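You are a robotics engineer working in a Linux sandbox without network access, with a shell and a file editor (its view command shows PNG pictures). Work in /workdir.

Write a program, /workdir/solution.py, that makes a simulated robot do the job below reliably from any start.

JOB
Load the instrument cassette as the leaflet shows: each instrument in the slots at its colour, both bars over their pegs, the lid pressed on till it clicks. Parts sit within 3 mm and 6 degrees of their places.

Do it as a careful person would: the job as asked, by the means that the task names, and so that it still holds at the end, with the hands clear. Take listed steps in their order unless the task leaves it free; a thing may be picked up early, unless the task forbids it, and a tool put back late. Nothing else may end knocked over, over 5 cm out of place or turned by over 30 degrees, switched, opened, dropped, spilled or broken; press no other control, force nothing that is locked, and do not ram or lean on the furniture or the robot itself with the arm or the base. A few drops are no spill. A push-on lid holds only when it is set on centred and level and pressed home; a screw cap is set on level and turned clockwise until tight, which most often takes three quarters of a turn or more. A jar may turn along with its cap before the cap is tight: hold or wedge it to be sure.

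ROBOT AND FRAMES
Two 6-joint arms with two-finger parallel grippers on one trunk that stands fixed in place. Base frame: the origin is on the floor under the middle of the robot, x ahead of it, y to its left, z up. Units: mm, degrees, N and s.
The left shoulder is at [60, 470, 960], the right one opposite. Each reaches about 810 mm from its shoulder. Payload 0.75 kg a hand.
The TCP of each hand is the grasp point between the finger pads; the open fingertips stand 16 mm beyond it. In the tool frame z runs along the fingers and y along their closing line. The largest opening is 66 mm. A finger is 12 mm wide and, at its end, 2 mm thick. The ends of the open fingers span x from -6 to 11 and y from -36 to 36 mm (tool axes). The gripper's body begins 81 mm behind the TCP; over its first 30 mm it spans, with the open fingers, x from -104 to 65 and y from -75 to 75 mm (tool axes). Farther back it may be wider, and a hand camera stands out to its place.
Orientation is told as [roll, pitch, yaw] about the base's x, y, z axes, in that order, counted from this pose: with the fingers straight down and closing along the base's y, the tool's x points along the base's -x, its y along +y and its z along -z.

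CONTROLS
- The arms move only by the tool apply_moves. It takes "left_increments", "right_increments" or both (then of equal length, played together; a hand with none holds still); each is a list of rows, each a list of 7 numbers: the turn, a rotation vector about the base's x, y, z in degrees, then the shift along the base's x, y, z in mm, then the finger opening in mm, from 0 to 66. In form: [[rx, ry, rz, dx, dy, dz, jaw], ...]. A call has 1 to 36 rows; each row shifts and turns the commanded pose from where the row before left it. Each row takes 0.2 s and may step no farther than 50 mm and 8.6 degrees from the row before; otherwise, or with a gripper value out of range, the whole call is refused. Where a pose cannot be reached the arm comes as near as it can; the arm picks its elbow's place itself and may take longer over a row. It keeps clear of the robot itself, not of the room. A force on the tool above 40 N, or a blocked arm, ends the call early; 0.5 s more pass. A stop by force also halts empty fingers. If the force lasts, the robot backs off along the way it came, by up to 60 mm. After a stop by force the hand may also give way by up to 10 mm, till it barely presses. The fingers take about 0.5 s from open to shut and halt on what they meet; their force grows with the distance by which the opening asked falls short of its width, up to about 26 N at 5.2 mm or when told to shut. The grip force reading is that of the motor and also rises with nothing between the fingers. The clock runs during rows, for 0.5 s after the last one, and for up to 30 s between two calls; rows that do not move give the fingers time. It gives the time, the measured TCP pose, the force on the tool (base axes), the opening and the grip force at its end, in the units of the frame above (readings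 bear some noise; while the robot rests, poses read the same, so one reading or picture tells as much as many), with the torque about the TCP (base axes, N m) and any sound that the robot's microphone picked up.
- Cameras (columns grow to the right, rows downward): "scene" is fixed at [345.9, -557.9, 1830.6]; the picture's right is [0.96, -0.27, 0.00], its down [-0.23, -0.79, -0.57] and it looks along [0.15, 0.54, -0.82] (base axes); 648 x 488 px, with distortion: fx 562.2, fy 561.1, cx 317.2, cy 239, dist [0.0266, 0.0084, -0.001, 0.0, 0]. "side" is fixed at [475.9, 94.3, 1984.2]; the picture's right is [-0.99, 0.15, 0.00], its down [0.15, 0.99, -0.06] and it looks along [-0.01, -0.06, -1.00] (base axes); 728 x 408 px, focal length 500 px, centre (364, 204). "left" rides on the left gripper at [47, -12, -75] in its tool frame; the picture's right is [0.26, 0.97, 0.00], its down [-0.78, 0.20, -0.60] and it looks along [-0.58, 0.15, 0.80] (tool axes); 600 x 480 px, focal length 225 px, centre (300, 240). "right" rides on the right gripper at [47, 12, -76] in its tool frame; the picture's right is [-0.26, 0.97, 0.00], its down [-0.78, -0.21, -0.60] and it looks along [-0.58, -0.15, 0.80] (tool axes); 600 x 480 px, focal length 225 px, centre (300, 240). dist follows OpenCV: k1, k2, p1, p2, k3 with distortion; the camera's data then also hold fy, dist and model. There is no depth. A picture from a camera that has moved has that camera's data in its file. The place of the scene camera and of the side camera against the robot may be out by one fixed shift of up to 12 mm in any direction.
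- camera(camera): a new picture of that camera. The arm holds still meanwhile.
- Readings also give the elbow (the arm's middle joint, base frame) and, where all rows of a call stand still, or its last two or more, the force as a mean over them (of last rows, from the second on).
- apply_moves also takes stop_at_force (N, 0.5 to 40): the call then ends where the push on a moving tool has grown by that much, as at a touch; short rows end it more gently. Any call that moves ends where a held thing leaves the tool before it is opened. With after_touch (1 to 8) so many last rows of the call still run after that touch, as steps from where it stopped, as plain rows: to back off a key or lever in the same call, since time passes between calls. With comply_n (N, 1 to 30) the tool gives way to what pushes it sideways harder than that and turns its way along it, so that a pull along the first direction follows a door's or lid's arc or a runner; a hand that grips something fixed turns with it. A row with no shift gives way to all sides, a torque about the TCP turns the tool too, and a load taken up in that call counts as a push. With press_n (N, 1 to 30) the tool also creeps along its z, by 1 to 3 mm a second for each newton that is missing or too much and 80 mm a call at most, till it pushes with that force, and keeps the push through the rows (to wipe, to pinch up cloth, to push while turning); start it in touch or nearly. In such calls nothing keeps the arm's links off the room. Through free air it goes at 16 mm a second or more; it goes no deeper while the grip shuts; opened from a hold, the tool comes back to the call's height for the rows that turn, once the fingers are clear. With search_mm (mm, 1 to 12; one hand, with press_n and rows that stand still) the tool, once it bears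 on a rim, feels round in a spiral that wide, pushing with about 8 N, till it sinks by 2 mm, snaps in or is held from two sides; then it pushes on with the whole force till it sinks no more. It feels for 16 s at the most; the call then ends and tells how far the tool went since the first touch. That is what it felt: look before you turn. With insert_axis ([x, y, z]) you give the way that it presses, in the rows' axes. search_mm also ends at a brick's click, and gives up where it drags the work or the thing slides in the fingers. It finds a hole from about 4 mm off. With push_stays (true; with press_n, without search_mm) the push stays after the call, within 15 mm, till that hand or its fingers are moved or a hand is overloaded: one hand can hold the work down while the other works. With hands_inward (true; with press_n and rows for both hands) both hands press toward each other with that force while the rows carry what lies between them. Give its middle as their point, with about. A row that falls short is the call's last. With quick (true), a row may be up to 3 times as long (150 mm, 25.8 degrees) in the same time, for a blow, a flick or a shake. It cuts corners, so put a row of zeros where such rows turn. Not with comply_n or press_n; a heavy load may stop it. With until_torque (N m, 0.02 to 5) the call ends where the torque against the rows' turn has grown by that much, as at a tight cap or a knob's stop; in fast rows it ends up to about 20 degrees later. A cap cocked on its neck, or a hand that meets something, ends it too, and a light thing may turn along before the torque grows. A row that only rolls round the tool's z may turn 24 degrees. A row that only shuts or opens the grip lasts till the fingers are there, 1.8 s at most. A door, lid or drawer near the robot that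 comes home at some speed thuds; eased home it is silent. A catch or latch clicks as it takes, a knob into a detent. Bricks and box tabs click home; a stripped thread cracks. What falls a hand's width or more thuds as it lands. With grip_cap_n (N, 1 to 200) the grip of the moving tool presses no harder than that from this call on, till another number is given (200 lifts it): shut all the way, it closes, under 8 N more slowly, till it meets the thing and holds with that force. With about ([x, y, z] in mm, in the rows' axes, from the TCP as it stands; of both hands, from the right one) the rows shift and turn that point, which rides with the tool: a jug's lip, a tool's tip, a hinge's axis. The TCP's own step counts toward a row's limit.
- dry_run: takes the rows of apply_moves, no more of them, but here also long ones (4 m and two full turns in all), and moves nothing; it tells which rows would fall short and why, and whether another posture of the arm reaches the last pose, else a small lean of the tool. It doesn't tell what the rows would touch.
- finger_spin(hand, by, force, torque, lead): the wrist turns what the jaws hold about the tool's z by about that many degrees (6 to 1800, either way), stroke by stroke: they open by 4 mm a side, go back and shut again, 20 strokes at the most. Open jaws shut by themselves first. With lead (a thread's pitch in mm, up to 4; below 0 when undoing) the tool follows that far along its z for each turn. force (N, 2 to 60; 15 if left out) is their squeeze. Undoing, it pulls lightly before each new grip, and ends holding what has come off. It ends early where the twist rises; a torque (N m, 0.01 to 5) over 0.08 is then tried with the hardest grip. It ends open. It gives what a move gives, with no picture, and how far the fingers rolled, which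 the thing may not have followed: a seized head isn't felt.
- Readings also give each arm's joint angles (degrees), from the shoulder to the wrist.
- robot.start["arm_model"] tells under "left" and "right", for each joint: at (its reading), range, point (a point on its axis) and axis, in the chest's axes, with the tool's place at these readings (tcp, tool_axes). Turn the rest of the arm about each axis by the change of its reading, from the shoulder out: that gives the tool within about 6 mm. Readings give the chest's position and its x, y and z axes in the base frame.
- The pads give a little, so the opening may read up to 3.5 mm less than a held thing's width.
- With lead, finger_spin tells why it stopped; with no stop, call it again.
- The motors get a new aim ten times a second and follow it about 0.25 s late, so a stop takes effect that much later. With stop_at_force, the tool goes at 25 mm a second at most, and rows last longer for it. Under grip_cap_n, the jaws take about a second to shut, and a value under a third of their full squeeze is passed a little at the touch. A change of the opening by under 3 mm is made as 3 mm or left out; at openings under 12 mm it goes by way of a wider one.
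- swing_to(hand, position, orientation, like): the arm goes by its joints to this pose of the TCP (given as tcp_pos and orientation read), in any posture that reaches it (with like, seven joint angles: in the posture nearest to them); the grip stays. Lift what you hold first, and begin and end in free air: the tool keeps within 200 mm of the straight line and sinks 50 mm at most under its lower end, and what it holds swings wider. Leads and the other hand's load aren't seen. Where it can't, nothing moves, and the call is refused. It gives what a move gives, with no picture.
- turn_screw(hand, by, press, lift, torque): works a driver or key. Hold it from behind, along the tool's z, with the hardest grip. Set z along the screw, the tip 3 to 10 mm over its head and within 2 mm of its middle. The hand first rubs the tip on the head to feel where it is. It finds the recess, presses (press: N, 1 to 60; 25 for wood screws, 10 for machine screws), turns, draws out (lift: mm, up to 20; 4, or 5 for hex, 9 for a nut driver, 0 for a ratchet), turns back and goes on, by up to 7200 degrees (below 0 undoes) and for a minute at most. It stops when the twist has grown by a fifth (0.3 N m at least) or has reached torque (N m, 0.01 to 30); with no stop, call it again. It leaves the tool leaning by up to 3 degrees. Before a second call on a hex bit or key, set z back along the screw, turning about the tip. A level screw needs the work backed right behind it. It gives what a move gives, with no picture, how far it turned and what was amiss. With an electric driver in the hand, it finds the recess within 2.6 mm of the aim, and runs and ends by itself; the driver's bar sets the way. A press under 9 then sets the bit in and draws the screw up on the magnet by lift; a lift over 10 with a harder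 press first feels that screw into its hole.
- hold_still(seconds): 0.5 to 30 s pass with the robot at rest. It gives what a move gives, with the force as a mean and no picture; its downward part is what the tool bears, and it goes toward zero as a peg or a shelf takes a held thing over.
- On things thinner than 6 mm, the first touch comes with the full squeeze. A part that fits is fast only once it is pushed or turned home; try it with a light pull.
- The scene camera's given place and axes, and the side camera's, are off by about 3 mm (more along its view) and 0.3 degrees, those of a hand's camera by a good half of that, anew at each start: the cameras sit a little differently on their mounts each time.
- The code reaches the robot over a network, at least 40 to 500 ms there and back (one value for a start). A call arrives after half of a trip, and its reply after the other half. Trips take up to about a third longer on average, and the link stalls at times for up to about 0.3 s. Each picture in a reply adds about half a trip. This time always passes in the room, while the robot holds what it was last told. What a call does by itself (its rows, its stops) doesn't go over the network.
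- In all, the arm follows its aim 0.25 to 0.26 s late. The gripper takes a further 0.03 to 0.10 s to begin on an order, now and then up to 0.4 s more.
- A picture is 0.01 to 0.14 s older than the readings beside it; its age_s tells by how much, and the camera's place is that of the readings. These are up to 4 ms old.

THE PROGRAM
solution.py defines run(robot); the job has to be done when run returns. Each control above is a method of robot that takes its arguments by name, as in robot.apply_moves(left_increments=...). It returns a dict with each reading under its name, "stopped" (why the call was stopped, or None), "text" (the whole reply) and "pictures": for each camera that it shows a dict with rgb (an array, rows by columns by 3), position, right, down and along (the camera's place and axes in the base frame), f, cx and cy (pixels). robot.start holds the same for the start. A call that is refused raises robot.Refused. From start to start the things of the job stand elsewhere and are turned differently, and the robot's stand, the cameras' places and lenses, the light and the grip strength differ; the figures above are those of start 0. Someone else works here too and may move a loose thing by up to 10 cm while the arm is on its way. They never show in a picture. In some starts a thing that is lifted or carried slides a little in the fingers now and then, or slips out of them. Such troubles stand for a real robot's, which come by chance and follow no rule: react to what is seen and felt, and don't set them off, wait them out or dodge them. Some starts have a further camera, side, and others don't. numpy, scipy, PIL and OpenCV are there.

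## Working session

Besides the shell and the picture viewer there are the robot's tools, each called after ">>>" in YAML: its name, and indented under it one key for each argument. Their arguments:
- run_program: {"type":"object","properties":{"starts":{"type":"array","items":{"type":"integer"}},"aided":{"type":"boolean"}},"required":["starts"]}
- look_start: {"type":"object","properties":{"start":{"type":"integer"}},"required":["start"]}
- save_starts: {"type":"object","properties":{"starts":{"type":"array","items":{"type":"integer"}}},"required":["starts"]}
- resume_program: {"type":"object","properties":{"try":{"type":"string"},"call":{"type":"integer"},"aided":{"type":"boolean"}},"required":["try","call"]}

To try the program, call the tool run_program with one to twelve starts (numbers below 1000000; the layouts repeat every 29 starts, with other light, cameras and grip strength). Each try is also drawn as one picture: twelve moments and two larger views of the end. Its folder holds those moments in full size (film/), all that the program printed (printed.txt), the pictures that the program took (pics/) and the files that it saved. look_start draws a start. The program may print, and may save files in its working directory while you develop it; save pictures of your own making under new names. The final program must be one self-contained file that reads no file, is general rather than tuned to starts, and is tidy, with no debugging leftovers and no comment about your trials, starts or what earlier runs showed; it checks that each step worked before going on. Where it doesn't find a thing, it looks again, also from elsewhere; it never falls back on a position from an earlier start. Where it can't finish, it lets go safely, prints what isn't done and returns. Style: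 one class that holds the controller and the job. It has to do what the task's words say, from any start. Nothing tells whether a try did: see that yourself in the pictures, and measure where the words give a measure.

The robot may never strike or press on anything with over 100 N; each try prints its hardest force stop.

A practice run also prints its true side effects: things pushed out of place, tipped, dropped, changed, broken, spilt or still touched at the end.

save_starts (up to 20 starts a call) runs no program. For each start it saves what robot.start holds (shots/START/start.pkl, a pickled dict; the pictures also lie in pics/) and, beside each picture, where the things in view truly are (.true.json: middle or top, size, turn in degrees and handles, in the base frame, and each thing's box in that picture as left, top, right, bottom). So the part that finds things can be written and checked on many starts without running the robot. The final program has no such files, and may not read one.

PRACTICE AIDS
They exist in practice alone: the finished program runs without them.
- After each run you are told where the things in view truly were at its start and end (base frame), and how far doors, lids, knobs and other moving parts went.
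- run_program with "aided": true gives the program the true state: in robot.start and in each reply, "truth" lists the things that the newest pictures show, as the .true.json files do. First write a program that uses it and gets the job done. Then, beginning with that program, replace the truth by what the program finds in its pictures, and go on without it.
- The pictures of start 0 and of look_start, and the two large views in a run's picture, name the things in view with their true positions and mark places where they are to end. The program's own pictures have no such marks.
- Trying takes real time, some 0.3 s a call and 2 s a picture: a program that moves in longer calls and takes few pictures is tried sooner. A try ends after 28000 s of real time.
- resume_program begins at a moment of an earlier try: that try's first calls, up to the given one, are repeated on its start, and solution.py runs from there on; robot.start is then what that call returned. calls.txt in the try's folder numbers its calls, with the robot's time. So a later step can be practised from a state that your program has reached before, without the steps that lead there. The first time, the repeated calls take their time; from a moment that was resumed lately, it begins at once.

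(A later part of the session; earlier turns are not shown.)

```bash
cd /workdir && sed -n 120,620p solution.py
```

```text
def gap(goal, start):
    """The step that nudges start onto goal."""
    R = goal[:3, :3] @ start[:3, :3].T
    v = np.array([R[2, 1] - R[1, 2], R[0, 2] - R[2, 0], R[1, 0] - R[0, 1]]) / 2
    sine, cosine = length(v), (np.trace(R) - 1) / 2
    if cosine < -0.99:
        v = Rotation.from_matrix(R).as_rotvec()
    elif sine > 1e-9:
        v *= np.arctan2(sine, cosine) / sine
    return np.concatenate([goal[:3, 3] - start[:3, 3], np.degrees(v)])


def heading(v):
    return float(np.degrees(np.arctan2(v[1], v[0])))


def wrapped(angle, period=360.0):
    return (angle + period / 2) % period - period / 2


def block(low, high):
    """The eight corners of a box."""
    return np.array([(x, y, z) for z in (low[2], high[2]) for y in (low[1], high[1]) for x in (low[0], high[0])], float)


def filled(corners, counts):
    """A lattice of points through a solid with eight corners, with so many points along x, y and z."""
    x, y, z = (np.linspace((1, 0), (0, 1), count) for count in counts)
    return np.einsum("ak,bj,ci,kjid->abcd", z, y, x, np.reshape(corners, (2, 2, 2, 3))).reshape(-1, 3)


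def best_of(fits):
    """Of the fits (score first) that aren't None, the one that scores highest."""
    return max(filter(None, fits), key=lambda fit: fit[0], default=None)


def project(view, points):
    p = carry(inverse(view.pose), points)
    return p[..., :2] / np.maximum(p[..., 2:], 1.0) * view.focal + view.centre


def on_level(view, pixels, z):
    """Where the rays through the pixels meet the level z."""
    d = (np.asarray(pixels, float) - view.centre) / view.focal
    d = np.concatenate([d, np.ones(d.shape[:-1] + (1,))], -1) @ view.pose[:3, :3].T
    return view.pose[:3, 3] + d * (z - view.pose[2, 3]) / np.minimum(d[..., 2:], -1e-3)


def sample(image, pixels):
    """Values of an image at a 2-D array of pixel positions; zero outside."""
    pixels = np.asarray(pixels, np.float32)
    return cv2.remap(image, pixels[..., 0], pixels[..., 1], cv2.INTER_LINEAR)


# The top of the lid's plate, seen from the middle of its handle.
PLATE = shift(z=-HALF["lid"][2]) @ turn(z=90)


class CassetteLoader:
    """Controller for both arms and the job of loading the cassette."""

    def __init__(self, robot):
        self.robot = robot
        self.reply = robot.start
        self.left, self.right = self.new_arm("left"), self.new_arm("right")
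        self.arms = {"left": self.left, "right": self.right}
        self.cassette = np.eye(4)
        self.slots = {}
        self.supports = []
        self.searches = 0
        self.clicked = False
        self.parts = [self.new_part(colour + " instrument", "instrument", colour) for colour in INSTRUMENTS]
        self.parts += [self.new_part("first bar", "bar", "teal"), self.new_part("second bar", "bar", "teal"),
                       self.new_part("lid", "lid", "teal")]
        self.body = np.vstack([filled(block(low, high), np.subtract(high, low) // 11 + 2) for low, high in BODY])

    # ---------------------------------------------------------------- kinematics

    def new_arm(self, name):
        start = self.robot.start
        model, picture = start["arm_model"][name], start["pictures"][name]
        chest = frame(start["chest axes"], start["chest position"])
        camera = frame([picture[k] for k in ("right", "down", "along")], picture["position"])
        arm = SimpleNamespace(
            name=name, zero=np.array(model["at"])[JOINTS], limits=np.array(model["range"])[JOINTS],
            points=carry(chest, model["point"])[JOINTS],
            axes=unit(np.array(model["axis"])[JOINTS]) @ chest[:3, :3].T,
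            home=chest @ frame(model["tool_axes"], model["tcp"]),
            given_mount=inverse(self.read_pose(name)) @ camera,
            base=np.eye(4), offsets=np.zeros(6), sightings=[], jaw=66.0, load=None, held=None, source=None,
            head=0.0 if name == "left" else 75.0, parked=False,
            aim=None, side=np.zeros(6), bias=np.zeros(6))
        arm.mount = arm.given_mount
        self.read_joints(arm)
        return arm

    def read_pose(self, name):
        T = shift(*self.reply[name + "_tcp_pos"])
        T[:3, :3] = Rotation.from_euler("xyz", self.reply[name + "_orientation"], degrees=True).as_matrix()
        return T @ FINGERS_DOWN

    def read_joints(self, arm):
        """Joint angles from the coarse joint readings and the finer pose reading together."""
        q = np.array(self.reply[arm.name + "_joint angles"])[JOINTS]
        T, jacobian = self.chain(arm, q)
        weights = np.array([1, 1, 1, 3, 3, 3.0])
        system = np.vstack([jacobian * weights[:, None], 3 * np.eye(6)])
        misfit = np.concatenate([gap(self.read_pose(arm.name), T) * weights, np.zeros(6)])
        arm.q = q + np.linalg.lstsq(system, misfit, rcond=None)[0]
        arm.width = self.reply[arm.name + "_grip_width"]

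    def accept(self, reply):
        self.reply = reply
        for arm in self.arms.values():
            self.read_joints(arm)
            if arm.load is self.parts[-1] and any(word in str(reply.get("heard")) for word in ("snap", "click")):
                self.clicked = True

    @staticmethod
    def chain(arm, q):
        """Tool pose in the robot's frame at these joint angles, and its Jacobian."""
        T, axes, points = np.eye(4), np.empty((6, 3)), np.empty((6, 3))
        for i in range(6):
            axes[i], points[i] = T[:3, :3] @ arm.axes[i], T[:3, :3] @ arm.points[i] + T[:3, 3]
            link = turn(*arm.axes[i] * (q[i] - arm.zero[i]))
            link[:3, 3] = arm.points[i] - link[:3, :3] @ arm.points[i]
            T = T @ link
        T = T @ arm.home
        return T, np.vstack([np.radians(np.cross(axes, T[:3, 3] - points)).T, axes.T])

    def tool(self, arm):
        """Where the tool truly is."""
        return arm.base @ self.chain(arm, arm.q + arm.offsets)[0]

    def solve(self, arm, goal, seed=None, spare=0.0):
        """Joint readings at which the tool truly is at the goal, or None if out of reach."""
        goal = inverse(arm.base) @ goal
        wrist = carry(goal, carry(inverse(arm.home), arm.points[4])) - arm.points[1]
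        if length(wrist) > 597 - spare:
            return None
        if seed is None:
            swung = wrapped(heading(wrist) - heading(arm.points[4] - arm.points[1]))
            q = np.array([arm.zero[0] + swung * arm.axes[0, 2], 20, 70, 0, 70, 0])
            T, jacobian = self.chain(arm, q)
            q[5] = gap(goal, T)[3:] @ jacobian[3:, 5]
        else:
            q = seed + arm.offsets
        for _ in range(40):
            T, jacobian = self.chain(arm, q)
            error = gap(goal, T)
            if np.abs(error).max() < 0.005:
                q = q - arm.offsets
                if seed is None:
                    q[5] = wrapped(q[5])
                margin = 2 + spare
                inside = np.all(q > arm.limits[:, 0] + margin) and np.all(q < arm.limits[:, 1] - margin)
                return q if inside and q[2] > STRAIGHTEST + spare and q[4] > 8 + spare else None
            step = np.linalg.solve(jacobian.T @ jacobian + 1e-4 * np.eye(6), jacobian.T @ error)
            q = q + step * min(1.0, 20 / np.abs(step).max())
        return None

    # ---------------------------------------------------------------- motion

    def lag(self, arm, q):
        """How far the joints rest from their aim, having last moved to arm.side."""
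        load = np.ones(6)
        load[1] = length((self.chain(arm, q)[0][:3, 3] - arm.points[1])[:2]) / 550
        return (SAG - arm.side * SLACK) * load + arm.bias

    def send(self, arm, aims, rest=2):
        """Play joint aims as rows of the robot's own increments."""
        rows, T = [], self.chain(arm, arm.aim)[0]
        for aim in aims:
            previous, T = T, self.chain(arm, aim)[0]
            step = gap(T, previous)
            count = int(max(length(step[:3]) / 48, length(step[3:]) / 8.4)) + 1
            rows += [[*(step[3:] / count).tolist(), *(step[:3] / count).tolist(), arm.jaw]] * count
            arm.aim = aim
        rows += [[0.0] * 6 + [arm.jaw]] * rest
        for i in range(0, len(rows), 36):
            self.accept(self.robot.apply_moves(**{arm.name + "_increments": rows[i:i + 36]}))
            if self.reply["stopped"]:
                arm.side, arm.bias = np.zeros(6), np.zeros(6)
                arm.aim = arm.q - self.lag(arm, arm.q)
                raise RuntimeError("the %s arm was stopped: %s" % (arm.name, self.reply["stopped"]))

    def follow(self, arm, path):
        """Move along joint readings, taking up the slack wherever a joint reverses."""
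        aims, previous, extreme = [], arm.q, arm.q
        for q in path:
            travel = q - extreme
            reverses = (travel * arm.side <= 0) & (np.abs(travel) > 0.06)
            arm.side = np.where(reverses, np.sign(travel), arm.side)
            extreme = np.where(travel * arm.side > 0, q, extreme)
            if not aims:
                aims.append(previous - self.lag(arm, previous))
            aims.append(q - self.lag(arm, q))
        self.send(arm, aims)
        arm.bias = np.clip(arm.bias + arm.q - arm.aim - self.lag(arm, arm.q), *BIAS_RANGE)

    def move(self, arm, *goals, stride=24.0):
        """Move the tool along straight lines through the goals, easing in and out."""
        path, start, q = [], self.tool(arm), arm.q
        for goal in goals:
            step, first, last = gap(goal, start), q, self.solve(arm, goal, q)
            if last is None:
                raise RuntimeError("a pose is out of the %s arm's reach" % arm.name)
            count = int(1.5 * max(length(step[:3]) / stride, length(step[3:]) / 5)) + 2
            for part in (1 - np.cos(np.pi * np.arange(1, count + 1) / count)) / 2:
                q = self.solve(arm, nudged(start, step * part), q)
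                q = first + (last - first) * part if q is None else q
                path.append(q)
            start = goal
        self.follow(arm, path)

    def settle(self, arm, goal, points, across, height, tries=6):
        """Correct the pose until the points (tool frame) are that near to where the goal puts them.

        Small errors are taken out by the wrist and the shoulder alone: the other joints stay stuck.
        """
        goal = inverse(arm.base) @ goal
        for attempt in range(tries + 1):
            T, jacobian = self.chain(arm, arm.q + arm.offsets)
            errors, whole = carry(goal, points) - carry(T, points), gap(goal, T)
            aside, rise = np.linalg.norm(errors[:, :2], axis=1).max(), errors[:, 2].mean()
            if aside < across and abs(rise) < height:
                return True
            if attempt == tries:
                return False
            if length(errors[:, :2].mean(0)) > 3.5 or length(whole[3:5]) > 3 or abs(rise) > 20:
                step = np.linalg.lstsq(jacobian, whole, rcond=None)[0]
            else:
                levers = carry(T, points) - T[:3, 3]
                rates = jacobian[:3] + np.radians(np.cross(jacobian[3:].T, levers[:, None])).transpose(0, 2, 1)
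                system, wanted, joints = rates[:, :2].reshape(-1, 6), errors[:, :2].ravel(), [3, 4, 5]
                if abs(rise) > 0.8 * height:
                    system, wanted = np.vstack([system, rates[:, 2].mean(0)]), np.append(wanted, rise)
                    joints = [1, 3, 4, 5]
                step = np.zeros(6)
                step[joints] = np.linalg.lstsq(system[:, joints], wanted, rcond=None)[0]
            count = int(abs(rise) / 3) + 1
            self.follow(arm, [arm.q + step * (i + 1) / count for i in range(count)])

    def hoisted(self, arm, q, rise):
        """The joint readings with the tool so much higher, by the shoulder alone."""
        return q + np.eye(6)[1] * rise / self.chain(arm, q)[1][2, 1]

    def hoist(self, arm, rise):
        self.follow(arm, np.linspace(arm.q, self.hoisted(arm, arm.q, rise), int(abs(rise) / 2.5) + 2)[1:])

    def above(self, arm, goal, rise):
        """The pose from which the shoulder alone lowers the tool by so much onto the goal."""
        q = self.solve(arm, goal, arm.q)
        if q is None:
            raise RuntimeError("a pose is out of the %s arm's reach" % arm.name)
        return arm.base @ self.chain(arm, self.hoisted(arm, q, rise) + arm.offsets)[0]

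    def lower(self, arm, goal, points):
        """Lower the points (tool frame) to the goal by the shoulder alone. Returns the height that is left."""
        def left():
            return np.mean(carry(self.tool(arm), points)[:, 2] - carry(goal, points)[:, 2])

        bias = arm.bias
        for _ in range(3):
            height = left()
            if height < 1.0:
                break
            self.hoist(arm, -height)
            if left() > max(height - 0.7, 2.5) or self.reply[arm.name + "_wrist_force"][2] > 14:
                break
        arm.bias = bias
        return left()

    def press(self, arm):
        """Push straight down, harder and harder, then ease off. Tells whether there was a click."""
        rest, give = arm.aim, -self.chain(arm, arm.q)[1][2] / STIFFNESS
        for force in range(6, 60, 3):
            clicked = self.clicked
            self.send(arm, np.linspace(arm.aim, rest + give * force, 3)[1:])
            if clicked or length(self.reply[arm.name + "_wrist_force"]) > 34:
                break
        self.send(arm, np.linspace(arm.aim, rest, 7)[1:])
        return self.clicked

    def swing(self, arm, q):
        """Go by the joints to these readings. The first swing also tells where the robot is aiming."""
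        if arm.aim is None:
            arm.side = np.sign(q - arm.q) * (np.abs(q - arm.q) > 2)
            arm.aim = q - self.lag(arm, q)
            T = self.chain(arm, arm.aim)[0] @ FINGERS_DOWN
            try:
                return self.accept(self.robot.swing_to(
                    hand=arm.name, position=T[:3, 3].tolist(), like=np.insert(arm.aim, 2, 0.0).tolist(),
                    orientation=Rotation.from_matrix(T[:3, :3]).as_euler("xyz", degrees=True).tolist()))
            except self.robot.Refused:
                arm.side = np.zeros(6)
                arm.aim = arm.q - self.lag(arm, arm.q)
        self.follow(arm, np.linspace(arm.q, q, int(length((q - arm.q) * (2, 2, 2, 1, 1, 1)) / 7) + 2)[1:])

    def set_jaw(self, arm, opening, rest=4):
        arm.jaw = float(opening)
        self.send(arm, [], rest=rest)

    # ---------------------------------------------------------------- pictures

    def new_view(self, name, picture):
        """A hand's picture, undistorted and white-balanced, with its pose and what the fingers leave free."""
        focal = np.array([picture["f"], picture.get("fy", picture["f"])], float)
        centre = np.array([picture["cx"], picture["cy"]]) - 0.5
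        rgb = np.asarray(picture["rgb"], np.float32)
        if np.any(picture.get("dist")):
            matrix = np.array([[focal[0], 0, centre[0]], [0, focal[1], centre[1]], [0, 0, 1]])
            rgb = cv2.undistort(rgb, matrix, np.array(picture["dist"], float))
        high, low = rgb.max(2), rgb.min(2)
        pale = (low > 0.75 * high) & (high > np.percentile(high, 60)) & (high < 250)
        if pale.sum() > 500:
            white = np.median(rgb[pale], axis=0)
            rgb = rgb * (white.mean() / white)
        arm = self.arms[name]
        view = SimpleNamespace(rgb=rgb, focal=focal, centre=centre, pose=arm.mount, tints={}, shows_floor=False,
                               free=np.ones(rgb.shape[:2], np.float32))
        for piece, side in product((BLADE, KNUCKLE, RACK), (1, -1)):
            corners = project(view, (piece + (0, arm.width / 2, 0)) * (1, side, 1))
            cv2.fillConvexPoly(view.free, cv2.convexHull(np.round(corners).astype(np.int32)), 0)
        view.free = cv2.erode(view.free, np.ones((5, 5), np.uint8))
        view.pose = self.tool(arm) @ arm.mount
        return view

    def snap(self, name):
        return self.new_view(name, self.robot.camera(camera=name)["pictures"][name])

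    @staticmethod
    def tint(view, colour):
        """How strongly each pixel shows the colour, and whether it is of that colour at all."""
        if colour not in view.tints:
            r, g, b = cv2.split(cv2.GaussianBlur(view.rgb, (0, 0), 0.6))
            angle = np.radians(HUES[colour] + BURNT.get(colour, 0) * (r > 0.93 * np.percentile(r, 99.9)))
            u, v = r - (g + b) / 2, (g - b) * 0.866
            along, beside = u * np.cos(angle) + v * np.sin(angle), v * np.cos(angle) - u * np.sin(angle)
            spread = 0.21 if colour in ("red", "orange", "yellow") else 0.4
            strength = (along * np.clip(2.5 - 1.5 * np.abs(beside) / (spread * np.abs(along) + 2), 0, 1)).clip(0)
            strength = (strength / (np.maximum(np.maximum(r, g), b) + 60)).astype(np.float32)
            view.tints[colour] = strength, (strength > (0.145 if colour == "teal" else 0.19)) * view.free
        return view.tints[colour]

    @staticmethod
    def find_holes(view, plane, extent):
        """Centres (x, y in the plane) of the dark holes seen on a plane, within the extent."""
        steps = np.arange(-extent, extent, 0.5)
        pixels = project(view, carry(plane, np.stack(np.meshgrid(steps, steps, [0.0]), -1)[:, :, 0]))
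        grey = np.log(sample(view.rgb.mean(2), pixels) + 10)
        core = cv2.GaussianBlur(grey, (0, 0), 2.2)
        response = cv2.GaussianBlur(grey, (0, 0), 3.6) - core
        peaks = (response == cv2.dilate(response, np.ones((9, 9), np.uint8))) & (response > 0.012)
        free = cv2.erode(sample(view.free, pixels), np.ones((15, 15), np.uint8), borderValue=0)
        rows, columns = np.nonzero(peaks & (free > 0.99))
        if not len(rows):
            return np.zeros((0, 2))
        circle = 9 * np.exp(2j * np.pi * np.arange(16) / 16)
        ring = sample(core, np.stack([columns[:, None] + circle.real, rows[:, None] + circle.imag], -1))
        ring -= core[rows, columns, None]
        whole = ring.min(1) > 0.6 * ring.mean(1)
        fine = []
        for dr, dc in ((0, 1), (1, 0)):
            before, at, after = (response[rows + k * dr, columns + k * dc] for k in (-1, 0, 1))
            fine.append((after - before) / (2 * (2 * at - before - after) + 1e-9))
        return (np.column_stack([columns + fine[0], rows + fine[1]]) / 2 - extent)[whole]

    @staticmethod
    def number_holes(points):
        """Which points form a square lattice of about unit pitch, and the map onto its cells."""
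        distances, neighbours = cKDTree(points).query(points, 5)
        links = (points[neighbours[:, 1:]] - points[:, None]) @ (1, 1j)
        regular = np.abs(distances[:, 1:] - 1) < 0.2
        seeds = sorted(np.nonzero(regular.sum(1) >= 3)[0], key=lambda i: length(points[i]) - 2 * regular[i].sum())
        best = np.zeros(len(points), bool), None
        for seed in seeds[:48:8]:
            angle = np.degrees(np.angle(np.sum(links[seed][regular[seed]] ** 4)) / 4)
            mapping = (turn(z=-angle) @ shift(*-points[seed]))[np.ix_([0, 1, 3], [0, 1, 3])]
            for radius in (1.6, 2.5, 4, 6, 9, 13, 26, 26):
                cells = cv2.perspectiveTransform(points[None], mapping)[0]
                used = np.linalg.norm(cells - np.round(cells), axis=1) < (0.25 if radius < 10 else 0.12)
                used &= np.linalg.norm(cells, axis=1) < radius
                spread = np.ptp(np.round(cells[used]), axis=0).min() if used.any() else 0
                if used.sum() >= 16 and spread >= 3:
                    found = cv2.findHomography(points[used], np.round(cells[used]))[0]
                    mapping = mapping if found is None else found
                elif used.sum() >= 4 and spread >= 1:
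                    known = np.column_stack([points[used], np.ones(used.sum())])
                    mapping[:2] = np.linalg.lstsq(known, np.round(cells[used]), rcond=None)[0].T
            if used.sum() > best[0].sum():
                best = used, mapping
        return best

    def fit_holes(self, view, guess, doubt, pattern, marks, walled=False):
        """Pose of a perforated plate near the guess (doubt: by how many mm that is likely off).

        The lattice repeats, so each step of it is scored by the holes that are and aren't seen and by
        the marks (colour: points on the plate). Returns score, pose and the holes seen, or None.
        """
        extent = 125
        points = self.find_holes(view, guess, extent)
        used, mapping = self.number_holes(points / HOLE_PITCH) if len(points) >= 25 else (np.zeros(1), None)
        if used.sum() < 25:
            return None
        cells = np.round(cv2.perspectiveTransform(points[None, used] / HOLE_PITCH, mapping)[0])
        pixels = project(view, carry(guess, np.pad(points[used], ((0, 0), (0, 1)))))

        def adjusted(pose, holes, seen, **options):
            fit = least_squares(lambda step: (project(view, carry(nudged(pose, step), holes)) - seen).ravel(),
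                                np.zeros(6), **options)
            return nudged(pose, fit.x), np.linalg.norm(fit.fun.reshape(-1, 2), axis=1)

        holes = np.pad((cells - mapping[:2, 2] / mapping[2, 2]) * HOLE_PITCH, ((0, 0), (0, 1)))
        lattice = adjusted(guess @ turn(z=-heading(mapping[:, 0])), holes, pixels, method="lm")[0]
        steps = np.mgrid[-12:13, -12:13, 0:1].reshape(3, -1).T[:, None] * HOLE_PITCH
        steps = steps + wrapped(holes[0] - pattern[0], HOLE_PITCH)
        eye = (inverse(lattice) @ view.pose)[:3, 3] - steps

        high, low = view.rgb.max(2), view.rgb.min(2)
        plain = cv2.erode((high - low < 0.15 * (high + 60)).astype(np.float32), np.ones((3, 3), np.uint8))

        def showing(spots, mask):
            visible = sample(view.free * mask, project(view, carry(lattice, spots + steps))) > 0.5
            if walled:
                rim = spots + (eye - spots) * (RIM[2] - spots[:, 2:]) / (eye - spots)[..., 2:]
                visible &= np.all(np.abs(rim[..., :2]) < RIM[:2] - 6.5, -1)
            return visible & np.all(np.abs(spots + steps) < extent - 4, -1)

        distances, match = cKDTree(holes).query(pattern + steps, distance_upper_bound=1)
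        visible = showing(pattern, plain)
        matched = sum(showing(spots, self.tint(view, colour)[1]).sum(1) for colour, spots in marks.items())
        marked = matched + showing(np.vstack(list(marks.values())), plain).sum(1)
        away = project(view, carry(lattice, steps[:, 0])) - project(view, guess[:3, 3])
        away = np.linalg.norm(away / view.focal, axis=1) * length((view.pose - guess)[:3, 3])
        scores = (np.sum(visible * (1.5 * (distances < 1) - 0.5), 1) + 2.5 * matched - marked
                  - np.minimum(2 * (away / doubt) ** 2, 14 + away / 10))
        second, best = np.argsort(scores)[-2:]
        seen = distances[best] < 1
        needed = max(25, 0 if walled else 0.6 * visible[best].sum())
        if scores[best] < scores[second] + 4 or seen.sum() < needed or matched[best] < 0.4 * marked[best] - 2:
            return None
        pose, errors = adjusted(lattice @ shift(*steps[best, 0]), pattern[seen], pixels[match[best, seen]],
                                loss="cauchy", f_scale=0.2)
        good = errors < 0.7
        return (scores[best], pose, pattern[seen][good]) if good.sum() >= max(25, 0.7 * seen.sum()) else None

    # ---------------------------------------------------------------- calibration

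    def calibrate(self, arm):
        """Fit joint offsets, camera mount and the arm's place to its sightings of the floor."""
        sightings = arm.sightings[:7] + arm.sightings[7:][-14:]
        start = arm.base

        def model(x):
            return (turn(z=x[3]) @ shift(*x[:3]) @ start, np.concatenate([[0], x[4:9]]),
                    nudged(arm.given_mount, x[9:]))

        def misfit(x):
            base, offsets, mount = model(x)
            errors = [gap(base @ self.chain(arm, s.q + offsets)[0] @ mount @ s.seen, s.place)
                      * s.weights * (3 if s is sightings[-1] else 1) for s in sightings]
            return np.concatenate(errors + [x / ([30] * 3 + [3] + [1, 1, 2.5, 2.5, 2.5] + [1.7] * 3 + [0.17] * 3)])

        first = np.concatenate([np.zeros(4), arm.offsets[1:], gap(arm.mount, arm.given_mount)])
        arm.base, arm.offsets, arm.mount = model(least_squares(misfit, first, method="lm", xtol=1e-4, ftol=1e-4).x)

    def sight_floor(self, arm, view):
        """If the view shows the cassette's floor, note whether it has moved, and calibrate on it."""
        marks = {colour: np.array([(x, y + side, 0) for x in (-9, 0, 9) for side in (-5.5, 5.5)])
                 for colour, y in self.slots.items()}
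        for part in self.parts[:-1]:
            if part.done:
                marks[part.colour] = carry(part.home, np.outer(np.linspace(-0.85, 0.85, 8), part.half * (1, 0, 0)))
        novice = len(arm.sightings) < 4
        found = self.fit_holes(view, self.cassette, 15 if novice else 3, FLOOR_HOLES, marks, walled=True)
        if found is None:
            return False
        _, pose, holes = found
        middle = shift(*holes.mean(0))
        error = gap(pose @ middle, self.cassette @ middle)
        if not novice and max(abs(error[2]), 2 * length(error[3:5])) > 3:
            self.move_cassette(pose)
            return True
        if not novice and max(length(error[:2]), 2.5 * abs(error[5])) > 1.1:
            self.move_cassette(nudged(self.cassette @ middle, error * (1, 1, 0, 0, 0, 1)) @ inverse(middle))
        narrowest = np.sqrt(np.linalg.eigvalsh(np.cov(holes[:, :2].T))[0])
        tilt = 0.04 + 0.08 * length((view.pose - pose @ middle)[:3, 3]) / narrowest / np.sqrt(len(holes))
        arm.sightings.append(SimpleNamespace(
            q=arm.q, seen=inverse(view.pose) @ pose @ middle, place=self.cassette @ middle,
            weights=1 / np.array([0.25, 0.25, 0.3, tilt, tilt, 0.06])))
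        self.calibrate(arm)
        view.pose = self.tool(arm) @ arm.mount
        return True

    def move_cassette(self, pose):
        """Note that the cassette, with all that lies in it, has come to this pose."""
        for part in self.parts:
            if part.pose is not None and self.over_cassette(part.pose):
```

```bash
cd /workdir && sed -n 620,1000p solution.py
```

```text
            if part.pose is not None and self.over_cassette(part.pose):
                part.pose = pose @ inverse(self.cassette) @ part.pose
        self.cassette = pose

    def over_cassette(self, pose):
        return bool(np.all(np.abs(carry(inverse(self.cassette), pose[:3, 3])[:2]) < RIM[:2]))

    def find_tags(self, view):
        """The cassette's pose from its row of colour tags, or None."""
        level = view.pose[2, 3] - 500
        blobs = []
        for colour in INSTRUMENTS:
            mask = self.tint(view, colour)[1].astype(np.uint8)
            count, labels, boxes, _ = cv2.connectedComponentsWithStats(mask)
            for i in np.nonzero(boxes[1:, 4] > 25)[0] + 1:
                points = on_level(view, np.argwhere(labels == i)[:, ::-1], level)[:, :2]
                sides = np.sqrt(12 * np.linalg.eigvalsh(np.cov(points.T)).clip(0))
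                if sides[1] < 2.2 * sides[0]:
                    blobs.append((points.mean(0), np.sqrt(sides.prod()), colour))
        rows = []
        for first, size, colour in blobs:
            for last, _, other in blobs:
                step = (last - first) / 5
                if other == colour or not 0.6 < size / max(length(step), 1e-6) < 1.15:
                    continue
                row = [min(blobs, key=lambda b: length(b[0] - first - k * step)) for k in range(6)]
                worst = max(length(b[0] - first - k * step) for k, b in enumerate(row))
                scale = SLOT_PITCH / length(step)
                middle = np.append((first + last) / 2, level)
                middle = view.pose[:3, 3] + (middle - view.pose[:3, 3]) * scale
                in_reach = length(carry(inverse(self.left.base), middle) - self.left.points[1]) < 850
                if len({b[2] for b in row}) == 6 and worst * scale < 5 and in_reach and step[1] > 0:
                    rows.append((worst * scale, shift(*middle) @ turn(z=heading(step) - 90), [b[2] for b in row]))
        return min(rows, key=lambda row: row[0])[1:] if rows else None

    # ---------------------------------------------------------------- finding the parts

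    @staticmethod
    def new_part(name, kind, colour):
        half = HALF[kind]
        if kind == "instrument":
            hull = np.array([(x, *radius * spoke[:2]) for spoke in CIRCLE
                             for x, radius in [(-54.3, 2.6), (-45, 5.5), (45, 5.5), (54.3, 2.6)]])
        else:
            hull = np.vstack([np.sign(CIRCLE) * (half - 3) + 3 * CIRCLE + (0, 0, z) for z in (-half[2], half[2])])
        return SimpleNamespace(name=name, kind=kind, colour=colour, half=half, hull=hull, home=None,
                               pose=None, done=False, missed=[])

    def search(self, view, part, near, radius):
        """Rough poses of the best matches for the part's coloured body within the radius, the best first."""
        mask = self.tint(view, part.colour)[1].copy()
        others = [p for p in self.parts if p is not part and p.colour == part.colour and p.pose is not None]
        for other in others:
            axis = project(view, carry(other.pose, np.outer(np.linspace(-0.9, 0.9, 20), other.half * (1, 0, 0))))
            if sample(mask, axis[None]).sum() > 0.8 * sample(view.free, axis[None]).sum() + 0.1:
                outline = project(view, carry(other.pose, block(-other.half - 2, other.half + 2)))
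                cv2.fillConvexPoly(mask, cv2.convexHull(np.round(outline).astype(np.int32)), 0)
        long, wide = part.half[:2]
        steps = np.arange(-radius - long, radius + long + 1, 2.0)
        grid = np.stack(np.meshgrid(steps, steps, [0.0]), -1)[:, :, 0] + near[:3, 3]
        pixels = project(view, grid)
        coloured, free = sample(mask, pixels), sample(view.free, pixels)
        if coloured.sum() < 0.4 * long * wide:
            return
        window = tuple(slice(max(k.min() - int(long), 0), k.max() + int(long)) for k in np.nonzero(coloured))
        grid, coloured, free = grid[window], coloured[window], free[window]
        span = np.arange(-int(long / 2) - 6, int(long / 2) + 7) * 2.0
        angles, scores = heading(near[:, 0]) + np.arange(-90, 90, 3), []
        for angle in angles:
            spot = (span[None] + 1j * span[:, None]) * np.exp(-1j * np.radians(angle))
            outside = np.maximum(np.abs(spot.real) - long, np.abs(spot.imag) - wide)
            core, flank = (outside < -1).astype(np.float32), (np.abs(outside - 8) < 3).astype(np.float32)
            scores.append(cv2.filter2D(2 * coloured - free, -1, core / core.sum(), borderType=cv2.BORDER_CONSTANT)
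                          - cv2.filter2D(coloured, -1, flank / flank.sum(), borderType=cv2.BORDER_CONSTANT))
        distance = np.linalg.norm(grid - near[:3, 3], axis=-1)
        score = np.max(scores, 0) - np.where(distance > radius, 9, 0.1 * distance / radius)
        for _ in range(3):
            at = np.unravel_index(score.argmax(), score.shape)
            if score[at] < 0.4:
                return
            if distance[at] < radius - 3 and all(length(other.pose[:3, 3] - grid[at]) > 15 for other in others):
                yield shift(*grid[at]) @ turn(z=angles[np.argmax([layer[at] for layer in scores])])
            score[np.linalg.norm(grid - grid[at], axis=-1) < long] = 0

    def trace(self, view, part, pose, reach):
        """Points of the part's outline at this pose, and the colour edges found within reach (mm) of them."""
        corners = project(view, carry(pose, part.hull))
        ring = cv2.convexHull(corners.astype(np.float32), returnPoints=False)[:, 0]
        sides = corners[np.roll(ring, -1)] - corners[ring]
        ends = np.cumsum(np.linalg.norm(sides, axis=1))
        marks = np.linspace(0, ends[-1], 300, endpoint=False)
        side = np.searchsorted(ends, marks, "right")
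        back = ((ends[side] - marks) / np.linalg.norm(sides[side], axis=1))[:, None]
        points = part.hull[ring[side]] * back + part.hull[np.roll(ring, -1)[side]] * (1 - back)
        normals = unit(sides[side][:, ::-1] * (1, -1))
        if part.kind == "bar" and pose[2, 2] > 0.85:
            rims = project(view, carry(pose, BAR_HOLES)).reshape(2, -1, 2)
            points = np.vstack([points, BAR_HOLES])
            normals = np.vstack([normals, *unit(rims.mean(1, keepdims=True) - rims)])
        pixels = project(view, carry(pose, points))
        limit = np.maximum(reach * view.focal[0] / carry(inverse(view.pose) @ pose, points)[:, 2:].clip(30), 3.5)
        offsets = np.arange(-limit.max() - 2, limit.max() + 2.1, 0.5)
        probes = pixels[:, None] + normals[:, None] * offsets[:, None]
        profile, free = sample(self.tint(view, part.colour)[0], probes), sample(view.free, probes) > 0.99
        fall = (profile[:, :-4] - profile[:, 4:]) * free[:, :-4] * free[:, 4:]
        before, peak, after, offsets = fall[:, :-2], fall[:, 1:-1], fall[:, 2:], offsets[3:-3]
        merit = peak * (peak >= before) * (peak > after) * (before > 0) * (after > 0) * (np.abs(offsets) < limit)
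        at = np.argmax(merit * (1 - 0.3 * (offsets / limit) ** 2), 1)
        fine = 0.25 * (after - before) / np.maximum(2 * peak - before - after, 1e-6)
        edge, found = offsets[at] + fine[np.arange(len(at)), at], merit.max(1) > 0.045
        visible = sample(view.free, pixels[None])[0] > 0.99
        return points[found], (pixels + normals * edge[:, None])[found], normals[found], visible.sum()

    @staticmethod
    def sharpened(view, edges, normals):
        """The edge points moved along their normals to where the colours of both sides mix evenly."""
        offsets = np.arange(-2.5, 2.6, 0.25)[:, None]
        for _ in range(2):
            colours = sample(view.rgb, edges[:, None] + normals[:, None] * offsets)
            colours -= 0.6 * colours.mean(2, keepdims=True)
            colours -= colours[:, -3:].mean(1, keepdims=True)
            inner = colours[:, :3].mean(1, keepdims=True)
            share = np.sum(colours * inner, 2) / (np.sum(inner ** 2, 2) + 1e-6)
            edges = edges + normals * (0.625 * np.sum(share.clip(0.3, 0.7) - 0.5, 1, keepdims=True)).clip(-1.5, 1.5)
        return edges

    def fit_outline(self, view, part, guess, roll=0, held=False):
        """How well the part's outline fits near the guess, rolled about its length, and its pose; or None.

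        An outline tells little about the roll, and little about height and pitch unless both ends
        are in sight: what it doesn't tell is kept from the guess unless that is clearly wrong.
        """
        def posed(x):
            return guess @ nudged(np.eye(4), x[:6]) @ turn(x=roll)

        def misfit(x):
            errors = np.sum((project(view, carry(posed(x), points)) - edges) * normals, 1) + x[6]
            return np.sign(errors) * softness * np.sqrt(np.log1p((errors / softness) ** 2))

        doubts = np.array((2.5, 1, 1.5, 1.5, 2, 1, 1) if held else (8, 8, 8, 2, 2.5, 8, 1), float)
        axis = unit(project(view, carry(guess, (1, 0, 0))) - project(view, guess[:3, 3]))
        x, height = np.zeros(7), doubts[2]
        for reach, softness in [(7, 3.0), (4, 1.5), (2, 0.7), (1.6, 0.7), (1.2, 0.5)]:
            points, edges, normals, visible = self.trace(view, part, posed(x), reach)
            if len(points) < 40:
                return None
            if reach <= 2:
                edges, doubts[6] = self.sharpened(view, edges, normals), 0.4
            whole = all(length(normals[end * points[:, 0] > 0] @ axis) > 1.4 for end in (1, -1))
            doubts[2] = height if whole else 0.05
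            x = least_squares(lambda x: np.concatenate([misfit(x) / 1.3, x / doubts]), x, method="lm",
                              xtol=1e-4, ftol=1e-4).x
            if reach == 2:
                if held:
                    kept = 0 if whole and part.kind == "bar" else 2
                else:
                    kept = 2.5 if whole else 90
                doubts[3:5] = np.where(np.abs(x[3:5]) < (5, kept), 0.02, doubts[3:5])
        support = np.sum(np.abs(misfit(x)) < 0.6)
        score = support - visible - 70 * x[6] ** 2 if held else support + 50 * whole - 30 * x[6] ** 2
        return (score, posed(x)) if support > max(40, 0.45 * visible) else None

    def fit_lid(self, view, guess, held=False):
        """How well the lid's holes and handle fit near the guess, and its pose; or None.

        Unless it is held, it may lie either way round.
        """
        def fit_turned(angle):
            fit = self.fit_holes(view, guess @ turn(z=angle) @ PLATE, 3 if held else 6, LID_HOLES, {"teal": handle})
            if fit is None:
                return None
            pose = fit[1] @ inverse(PLATE)
            points, edges, normals, _ = self.trace(view, self.parts[-1], pose, 4)
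            errors = np.sum((edges - project(view, carry(pose, points))) * normals, 1)
            spread = np.mean(np.abs(errors - np.median(errors))) if len(errors) > 20 else 4
            return fit[0] - 4 * spread, pose

        handle = np.array([(x, y, 2 * HALF["lid"][2]) for x in (-4, 4) for y in (-20, -10, 0, 10, 20)])
        return best_of(map(fit_turned, (0,) if held else (0, 180)))

    def spot(self, view, part, near, radius, rises=(0,), rolls=(0,)):
        """Take the part's pose from the view if it lies within the radius, about so much higher and so rolled."""
        def first_fit(rise, roll):
            fits = (self.fit_lid(view, guess) if part.kind == "lid" else self.fit_outline(view, part, guess, roll)
                    for guess in self.search(view, part, shift(z=rise) @ near, radius))
            return next(((score - 40 * (roll != 0), pose) for score, pose in filter(None, fits)), None)

        fit = best_of(first_fit(rise, roll) for rise in rises for roll in rolls)
        if fit:
            part.pose = fit[1]
        return bool(fit)

    def spot_in_hand(self, arm, view):
        """Take the pose of the load from the view; it may have slid down between the fingers."""
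        def fit_at(rise):
            guess = tool @ arm.held @ turn(x=-roll) @ shift(z=rise)
            if part.kind == "lid":
                return self.fit_lid(view, guess, held=True)
            fit = self.fit_outline(view, part, guess, roll, held=True)
            return fit and (fit[0] + 35 * (rise == 0), fit[1])

        part, tool, roll = arm.load, self.tool(arm), 90 * self.tipped(arm.load)
        best = best_of(map(fit_at, (0,) if roll else SLIPS[part.kind]))
        if best:
            arm.held = inverse(tool) @ best[1]
        return bool(best)

    # ---------------------------------------------------------------- looking around

    @staticmethod
    def posture(head, lean, roll=0.0):
        """Fingers leaning toward the heading with the camera on top, rolled about that heading."""
        return turn(z=head) @ turn(x=roll) @ turn(y=-lean) @ turn(z=180) @ FINGERS_DOWN

    def vantage(self, arm, point, distance, head, lean=28.0, row=215.0):
        """A reachable pose that shows the point in that row of the picture, as steeply as may be."""
        picture = self.robot.start["pictures"][arm.name]
        sight = unit([0.0, (row - picture["cy"]) / picture["f"], 1.0]) * distance
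        outward = unit((point - carry(arm.base, arm.points[1]))[:2])
        for extra, turned in product(range(0, 60, 4), (0, 25, -25)):
            goal = turn(outward[1] * extra, -outward[0] * extra) @ self.posture(head + turned, lean)
            goal[:3, 3] = point - carry(goal @ arm.mount, sight)
            if self.solve(arm, goal, spare=8) is not None:
                return goal
        return None

    def look(self, arm):
        """A picture from the hand, used first to keep the calibration and the cassette's pose up to date."""
        view, lid = self.snap(arm.name), self.parts[-1]
        lying = lid.pose is not None and self.other(arm).load is not lid
        covered = arm.load is lid or (lying and self.over_cassette(lid.pose))
        view.shows_floor = not covered and self.sight_floor(arm, view)
        return view

    def look_from_above(self, arm, point, distance, row):
        """Go over the point and look at it; None if the arm can't."""
        goal = self.vantage(arm, point, distance, heading(self.tool(arm)[:, 0]) if arm.load else arm.head, row=row)
        if goal is None:
            return None
        self.take_over(arm)
        self.travel(arm, goal, None if arm.load else 66)
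        return self.look(arm)

    def park(self, arm):
        """Take the arm out of the way, ahead of its shoulder."""
        shoulder = arm.points[1]
        goal = arm.base @ shift(shoulder[0] + 290, 0.9 * shoulder[1], shoulder[2] + 170)
        self.travel(arm, goal @ self.posture(-np.sign(shoulder[1]) * 90, 15))
        arm.parked = True

    def find_cassette(self):
        """Scan the table for the row of tags and make the cassette's frame the common one."""
        arm = self.left
        for x, y in [(470, 70), (400, 70), (560, 70), (470, 250), (470, -110)]:
            goal = self.vantage(arm, carry(arm.base, (x, y, arm.points[1][2] - 50)), 330, arm.head, row=130)
            if goal is None:
                continue
            self.travel(arm, goal)
            found = self.find_tags(self.snap(arm.name))
            if found is not None:
                for each in self.arms.values():
                    each.base = inverse(found[0]) @ each.base
                self.slots = {colour: (k - 2.5) * SLOT_PITCH for k, colour in enumerate(found[1])}
                return
        raise RuntimeError("the cassette wasn't found")

    def study_floor(self, arm):
        """Look at the cassette's floor from several sides to calibrate the arm."""
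        for turned, lean, distance in [(0, 28, 270), (45, 28, 200), (20, 45, 170), (-20, 20, 170), (0, 25, 140)]:
            goal = self.vantage(arm, np.zeros(3), distance, arm.head + turned, lean)
            if goal is not None:
                self.travel(arm, goal)
                self.look(arm)
        if len(arm.sightings) < 2:
            raise RuntimeError("the %s hand couldn't see the cassette's floor" % arm.name)

    def find_cassette_again(self, arm):
        """Look at the cassette's floor from above, and from farther off if it isn't there."""
        for distance, x, y in [(220, 0, 0), (300, -40, 0), (260, 0, 80), (260, 0, -80), (260, 80, 0), (260, -80, 0)]:
            view = self.look_from_above(arm, carry(self.cassette, (x, y, 0)), distance, row=130)
            if view is not None and view.shows_floor:
                return
        raise RuntimeError("the cassette's floor can't be seen")

    def survey(self, wanted):
        """Look round the board, nearest places first and then from closer by, until all wanted parts are seen."""
        places, rises = [carry(self.cassette, (x, y, 10)) for x, y in LOOKOUTS], (0,)
        if wanted[0].pose is not None:
            self.searches += 1
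            last, rises = np.append(wanted[0].pose[:2, 3], places[0][2]), (0, -11, 13, 26)
            places.sort(key=lambda place: length(place - last))
            places.insert(0, last + carry(turn(z=110 * self.searches), (25, 0, 0)))
        for (distance, row), place in product([(280, 165), (200, 120)], places):
            arm = self.left if carry(inverse(self.cassette), place)[1] > -140 else self.right
            view = self.look_from_above(arm, place, distance, row)
            if view is not None:
                wanted = [part for part in wanted
                          if not self.spot(view, part, shift(*place) @ self.bearing(part), 240, rises)]
            if not wanted:
                return
        raise RuntimeError("not found: " + ", ".join(part.name for part in wanted))

    def bearing(self, part):
        """The way that the part pointed when last seen, or else the way that it is to point."""
        return turn(z=heading((self.cassette @ part.home if part.pose is None else part.pose)[:, 0]))

    def other(self, arm):
        return self.right if arm is self.left else self.left

    def take_over(self, arm):
        """Leave the board to this arm."""
        if not self.other(arm).parked:
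            self.park(self.other(arm))

    # ---------------------------------------------------------------- keeping clear

    def hand_points(self, *jaws, heel=True):
        """Points of the blades at these openings, and of the rest of the hand at the first of them."""
        blade = np.vstack([filled(BLADE, (3, 4, 24)), SPINE] + [HEEL] * heel)
        blades = np.vstack([blade + (0, jaw / 2, 0) for jaw in jaws])
        knuckle = KNUCKLE + (0, jaws[0] / 2, 0)
        return np.vstack([blades, blades * (1, -1, 1)]), np.vstack([knuckle, knuckle * (1, -1, 1), self.body])

    def obstacles(self, skipped):
        """Boxes (pose, half sizes) that stand on the board, but for what is gripped of the skipped part."""
        boxes = [(shift(), RIM * (1, 1, 0))]
        for side in (1, -1):
            boxes += [(shift(x=side * (RIM[0] - 1.5)), (1.5, RIM[1], RIM[2])),
                      (shift(y=side * (RIM[1] - 1.5)), (RIM[0], 1.5, RIM[2])),
                      (shift(x=side * COMB_X), (4, PEG_Y + 4, COMB_TOP)),
                      (shift(side * COMB_X, PEG_Y), (2.5, 2.5, PEG_TOP + 2)),
                      (shift(side * COMB_X, -PEG_Y), (2.5, 2.5, PEG_TOP + 2))]
        boxes = [(self.cassette @ pose, half) for pose, half in boxes] + self.supports
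        for part in self.parts:
            if part.pose is not None and part is not skipped:
                boxes.append((part.pose, part.half))
                if part.kind == "lid":
                    boxes.append((part.pose @ PLATE, RIM * (1, 1, 0)))
        return boxes

    def clearance(self, tool, jaws, part, pose, heel=True):
        """How far the hand is above everything at these openings, when at the part that lies at this pose."""
        fingers, body = (carry(tool, points) for points in self.hand_points(*jaws, heel=heel))
        ground = min(BOARD, carry(pose, part.hull)[:, 2].min())
        points = np.vstack([fingers, body - (0, 0, 5)])
        margins = np.repeat([1.5, 7.0], [len(fingers), len(body)])[:, None]
        least = points[:, 2].min() - ground
        for box, half in self.obstacles(part) + [(pose @ PLATE, RIM * (1, 1, 0))] * (part.kind == "lid"):
            local = carry(inverse(box), points)
            over = np.all(np.abs(local[:, :2]) < margins + half[:2], 1)
            if over.any():
                least = min(least, local[over, 2].min() - half[2])
        return least

    def raised(self, arm, tool, margin=14.0):
        """The pose lifted until hand and load are above everything."""
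        points = list(self.hand_points(arm.jaw))
        if arm.load is not None:
            points.append(carry(arm.held, arm.load.hull))
            if arm.load.kind == "lid":
                points.append(carry(arm.held @ PLATE, block(-RIM * (1, 1, 0) - (0, 0, TAB_DEPTH), RIM * (1, 1, 0))))
        top = max(box[2, 3] + half[2] for box, half in self.obstacles(arm.load))
        return self.lifted(arm, tool, max(0.0, top + margin - carry(tool, np.vstack(points))[:, 2].min()))

    def lifted(self, arm, tool, rise):
        """The pose so much higher, and drawn in toward the shoulder if the arm's reach needs it."""
        tool = shift(z=rise) @ tool
        inward = unit(carry(arm.base, arm.points[1])[:2] - tool[:2, 3])
        for step in range(0, 150, 2):
            if self.solve(arm, shift(*inward * step) @ tool, spare=1) is not None:
                return shift(*inward * step) @ tool
        return tool

    def travel(self, arm, goal, jaw=None):
        """Rise clear of everything, set the fingers and go to the goal; by the joints if the way is long."""
        arm.parked = False
        clear = self.raised(arm, self.tool(arm))
        if arm.aim is not None and clear[2, 3] > self.tool(arm)[2, 3] + 2:
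            self.move(arm, clear)
        arm.jaw = float(jaw or arm.jaw)
        goal = self.raised(arm, goal)
```

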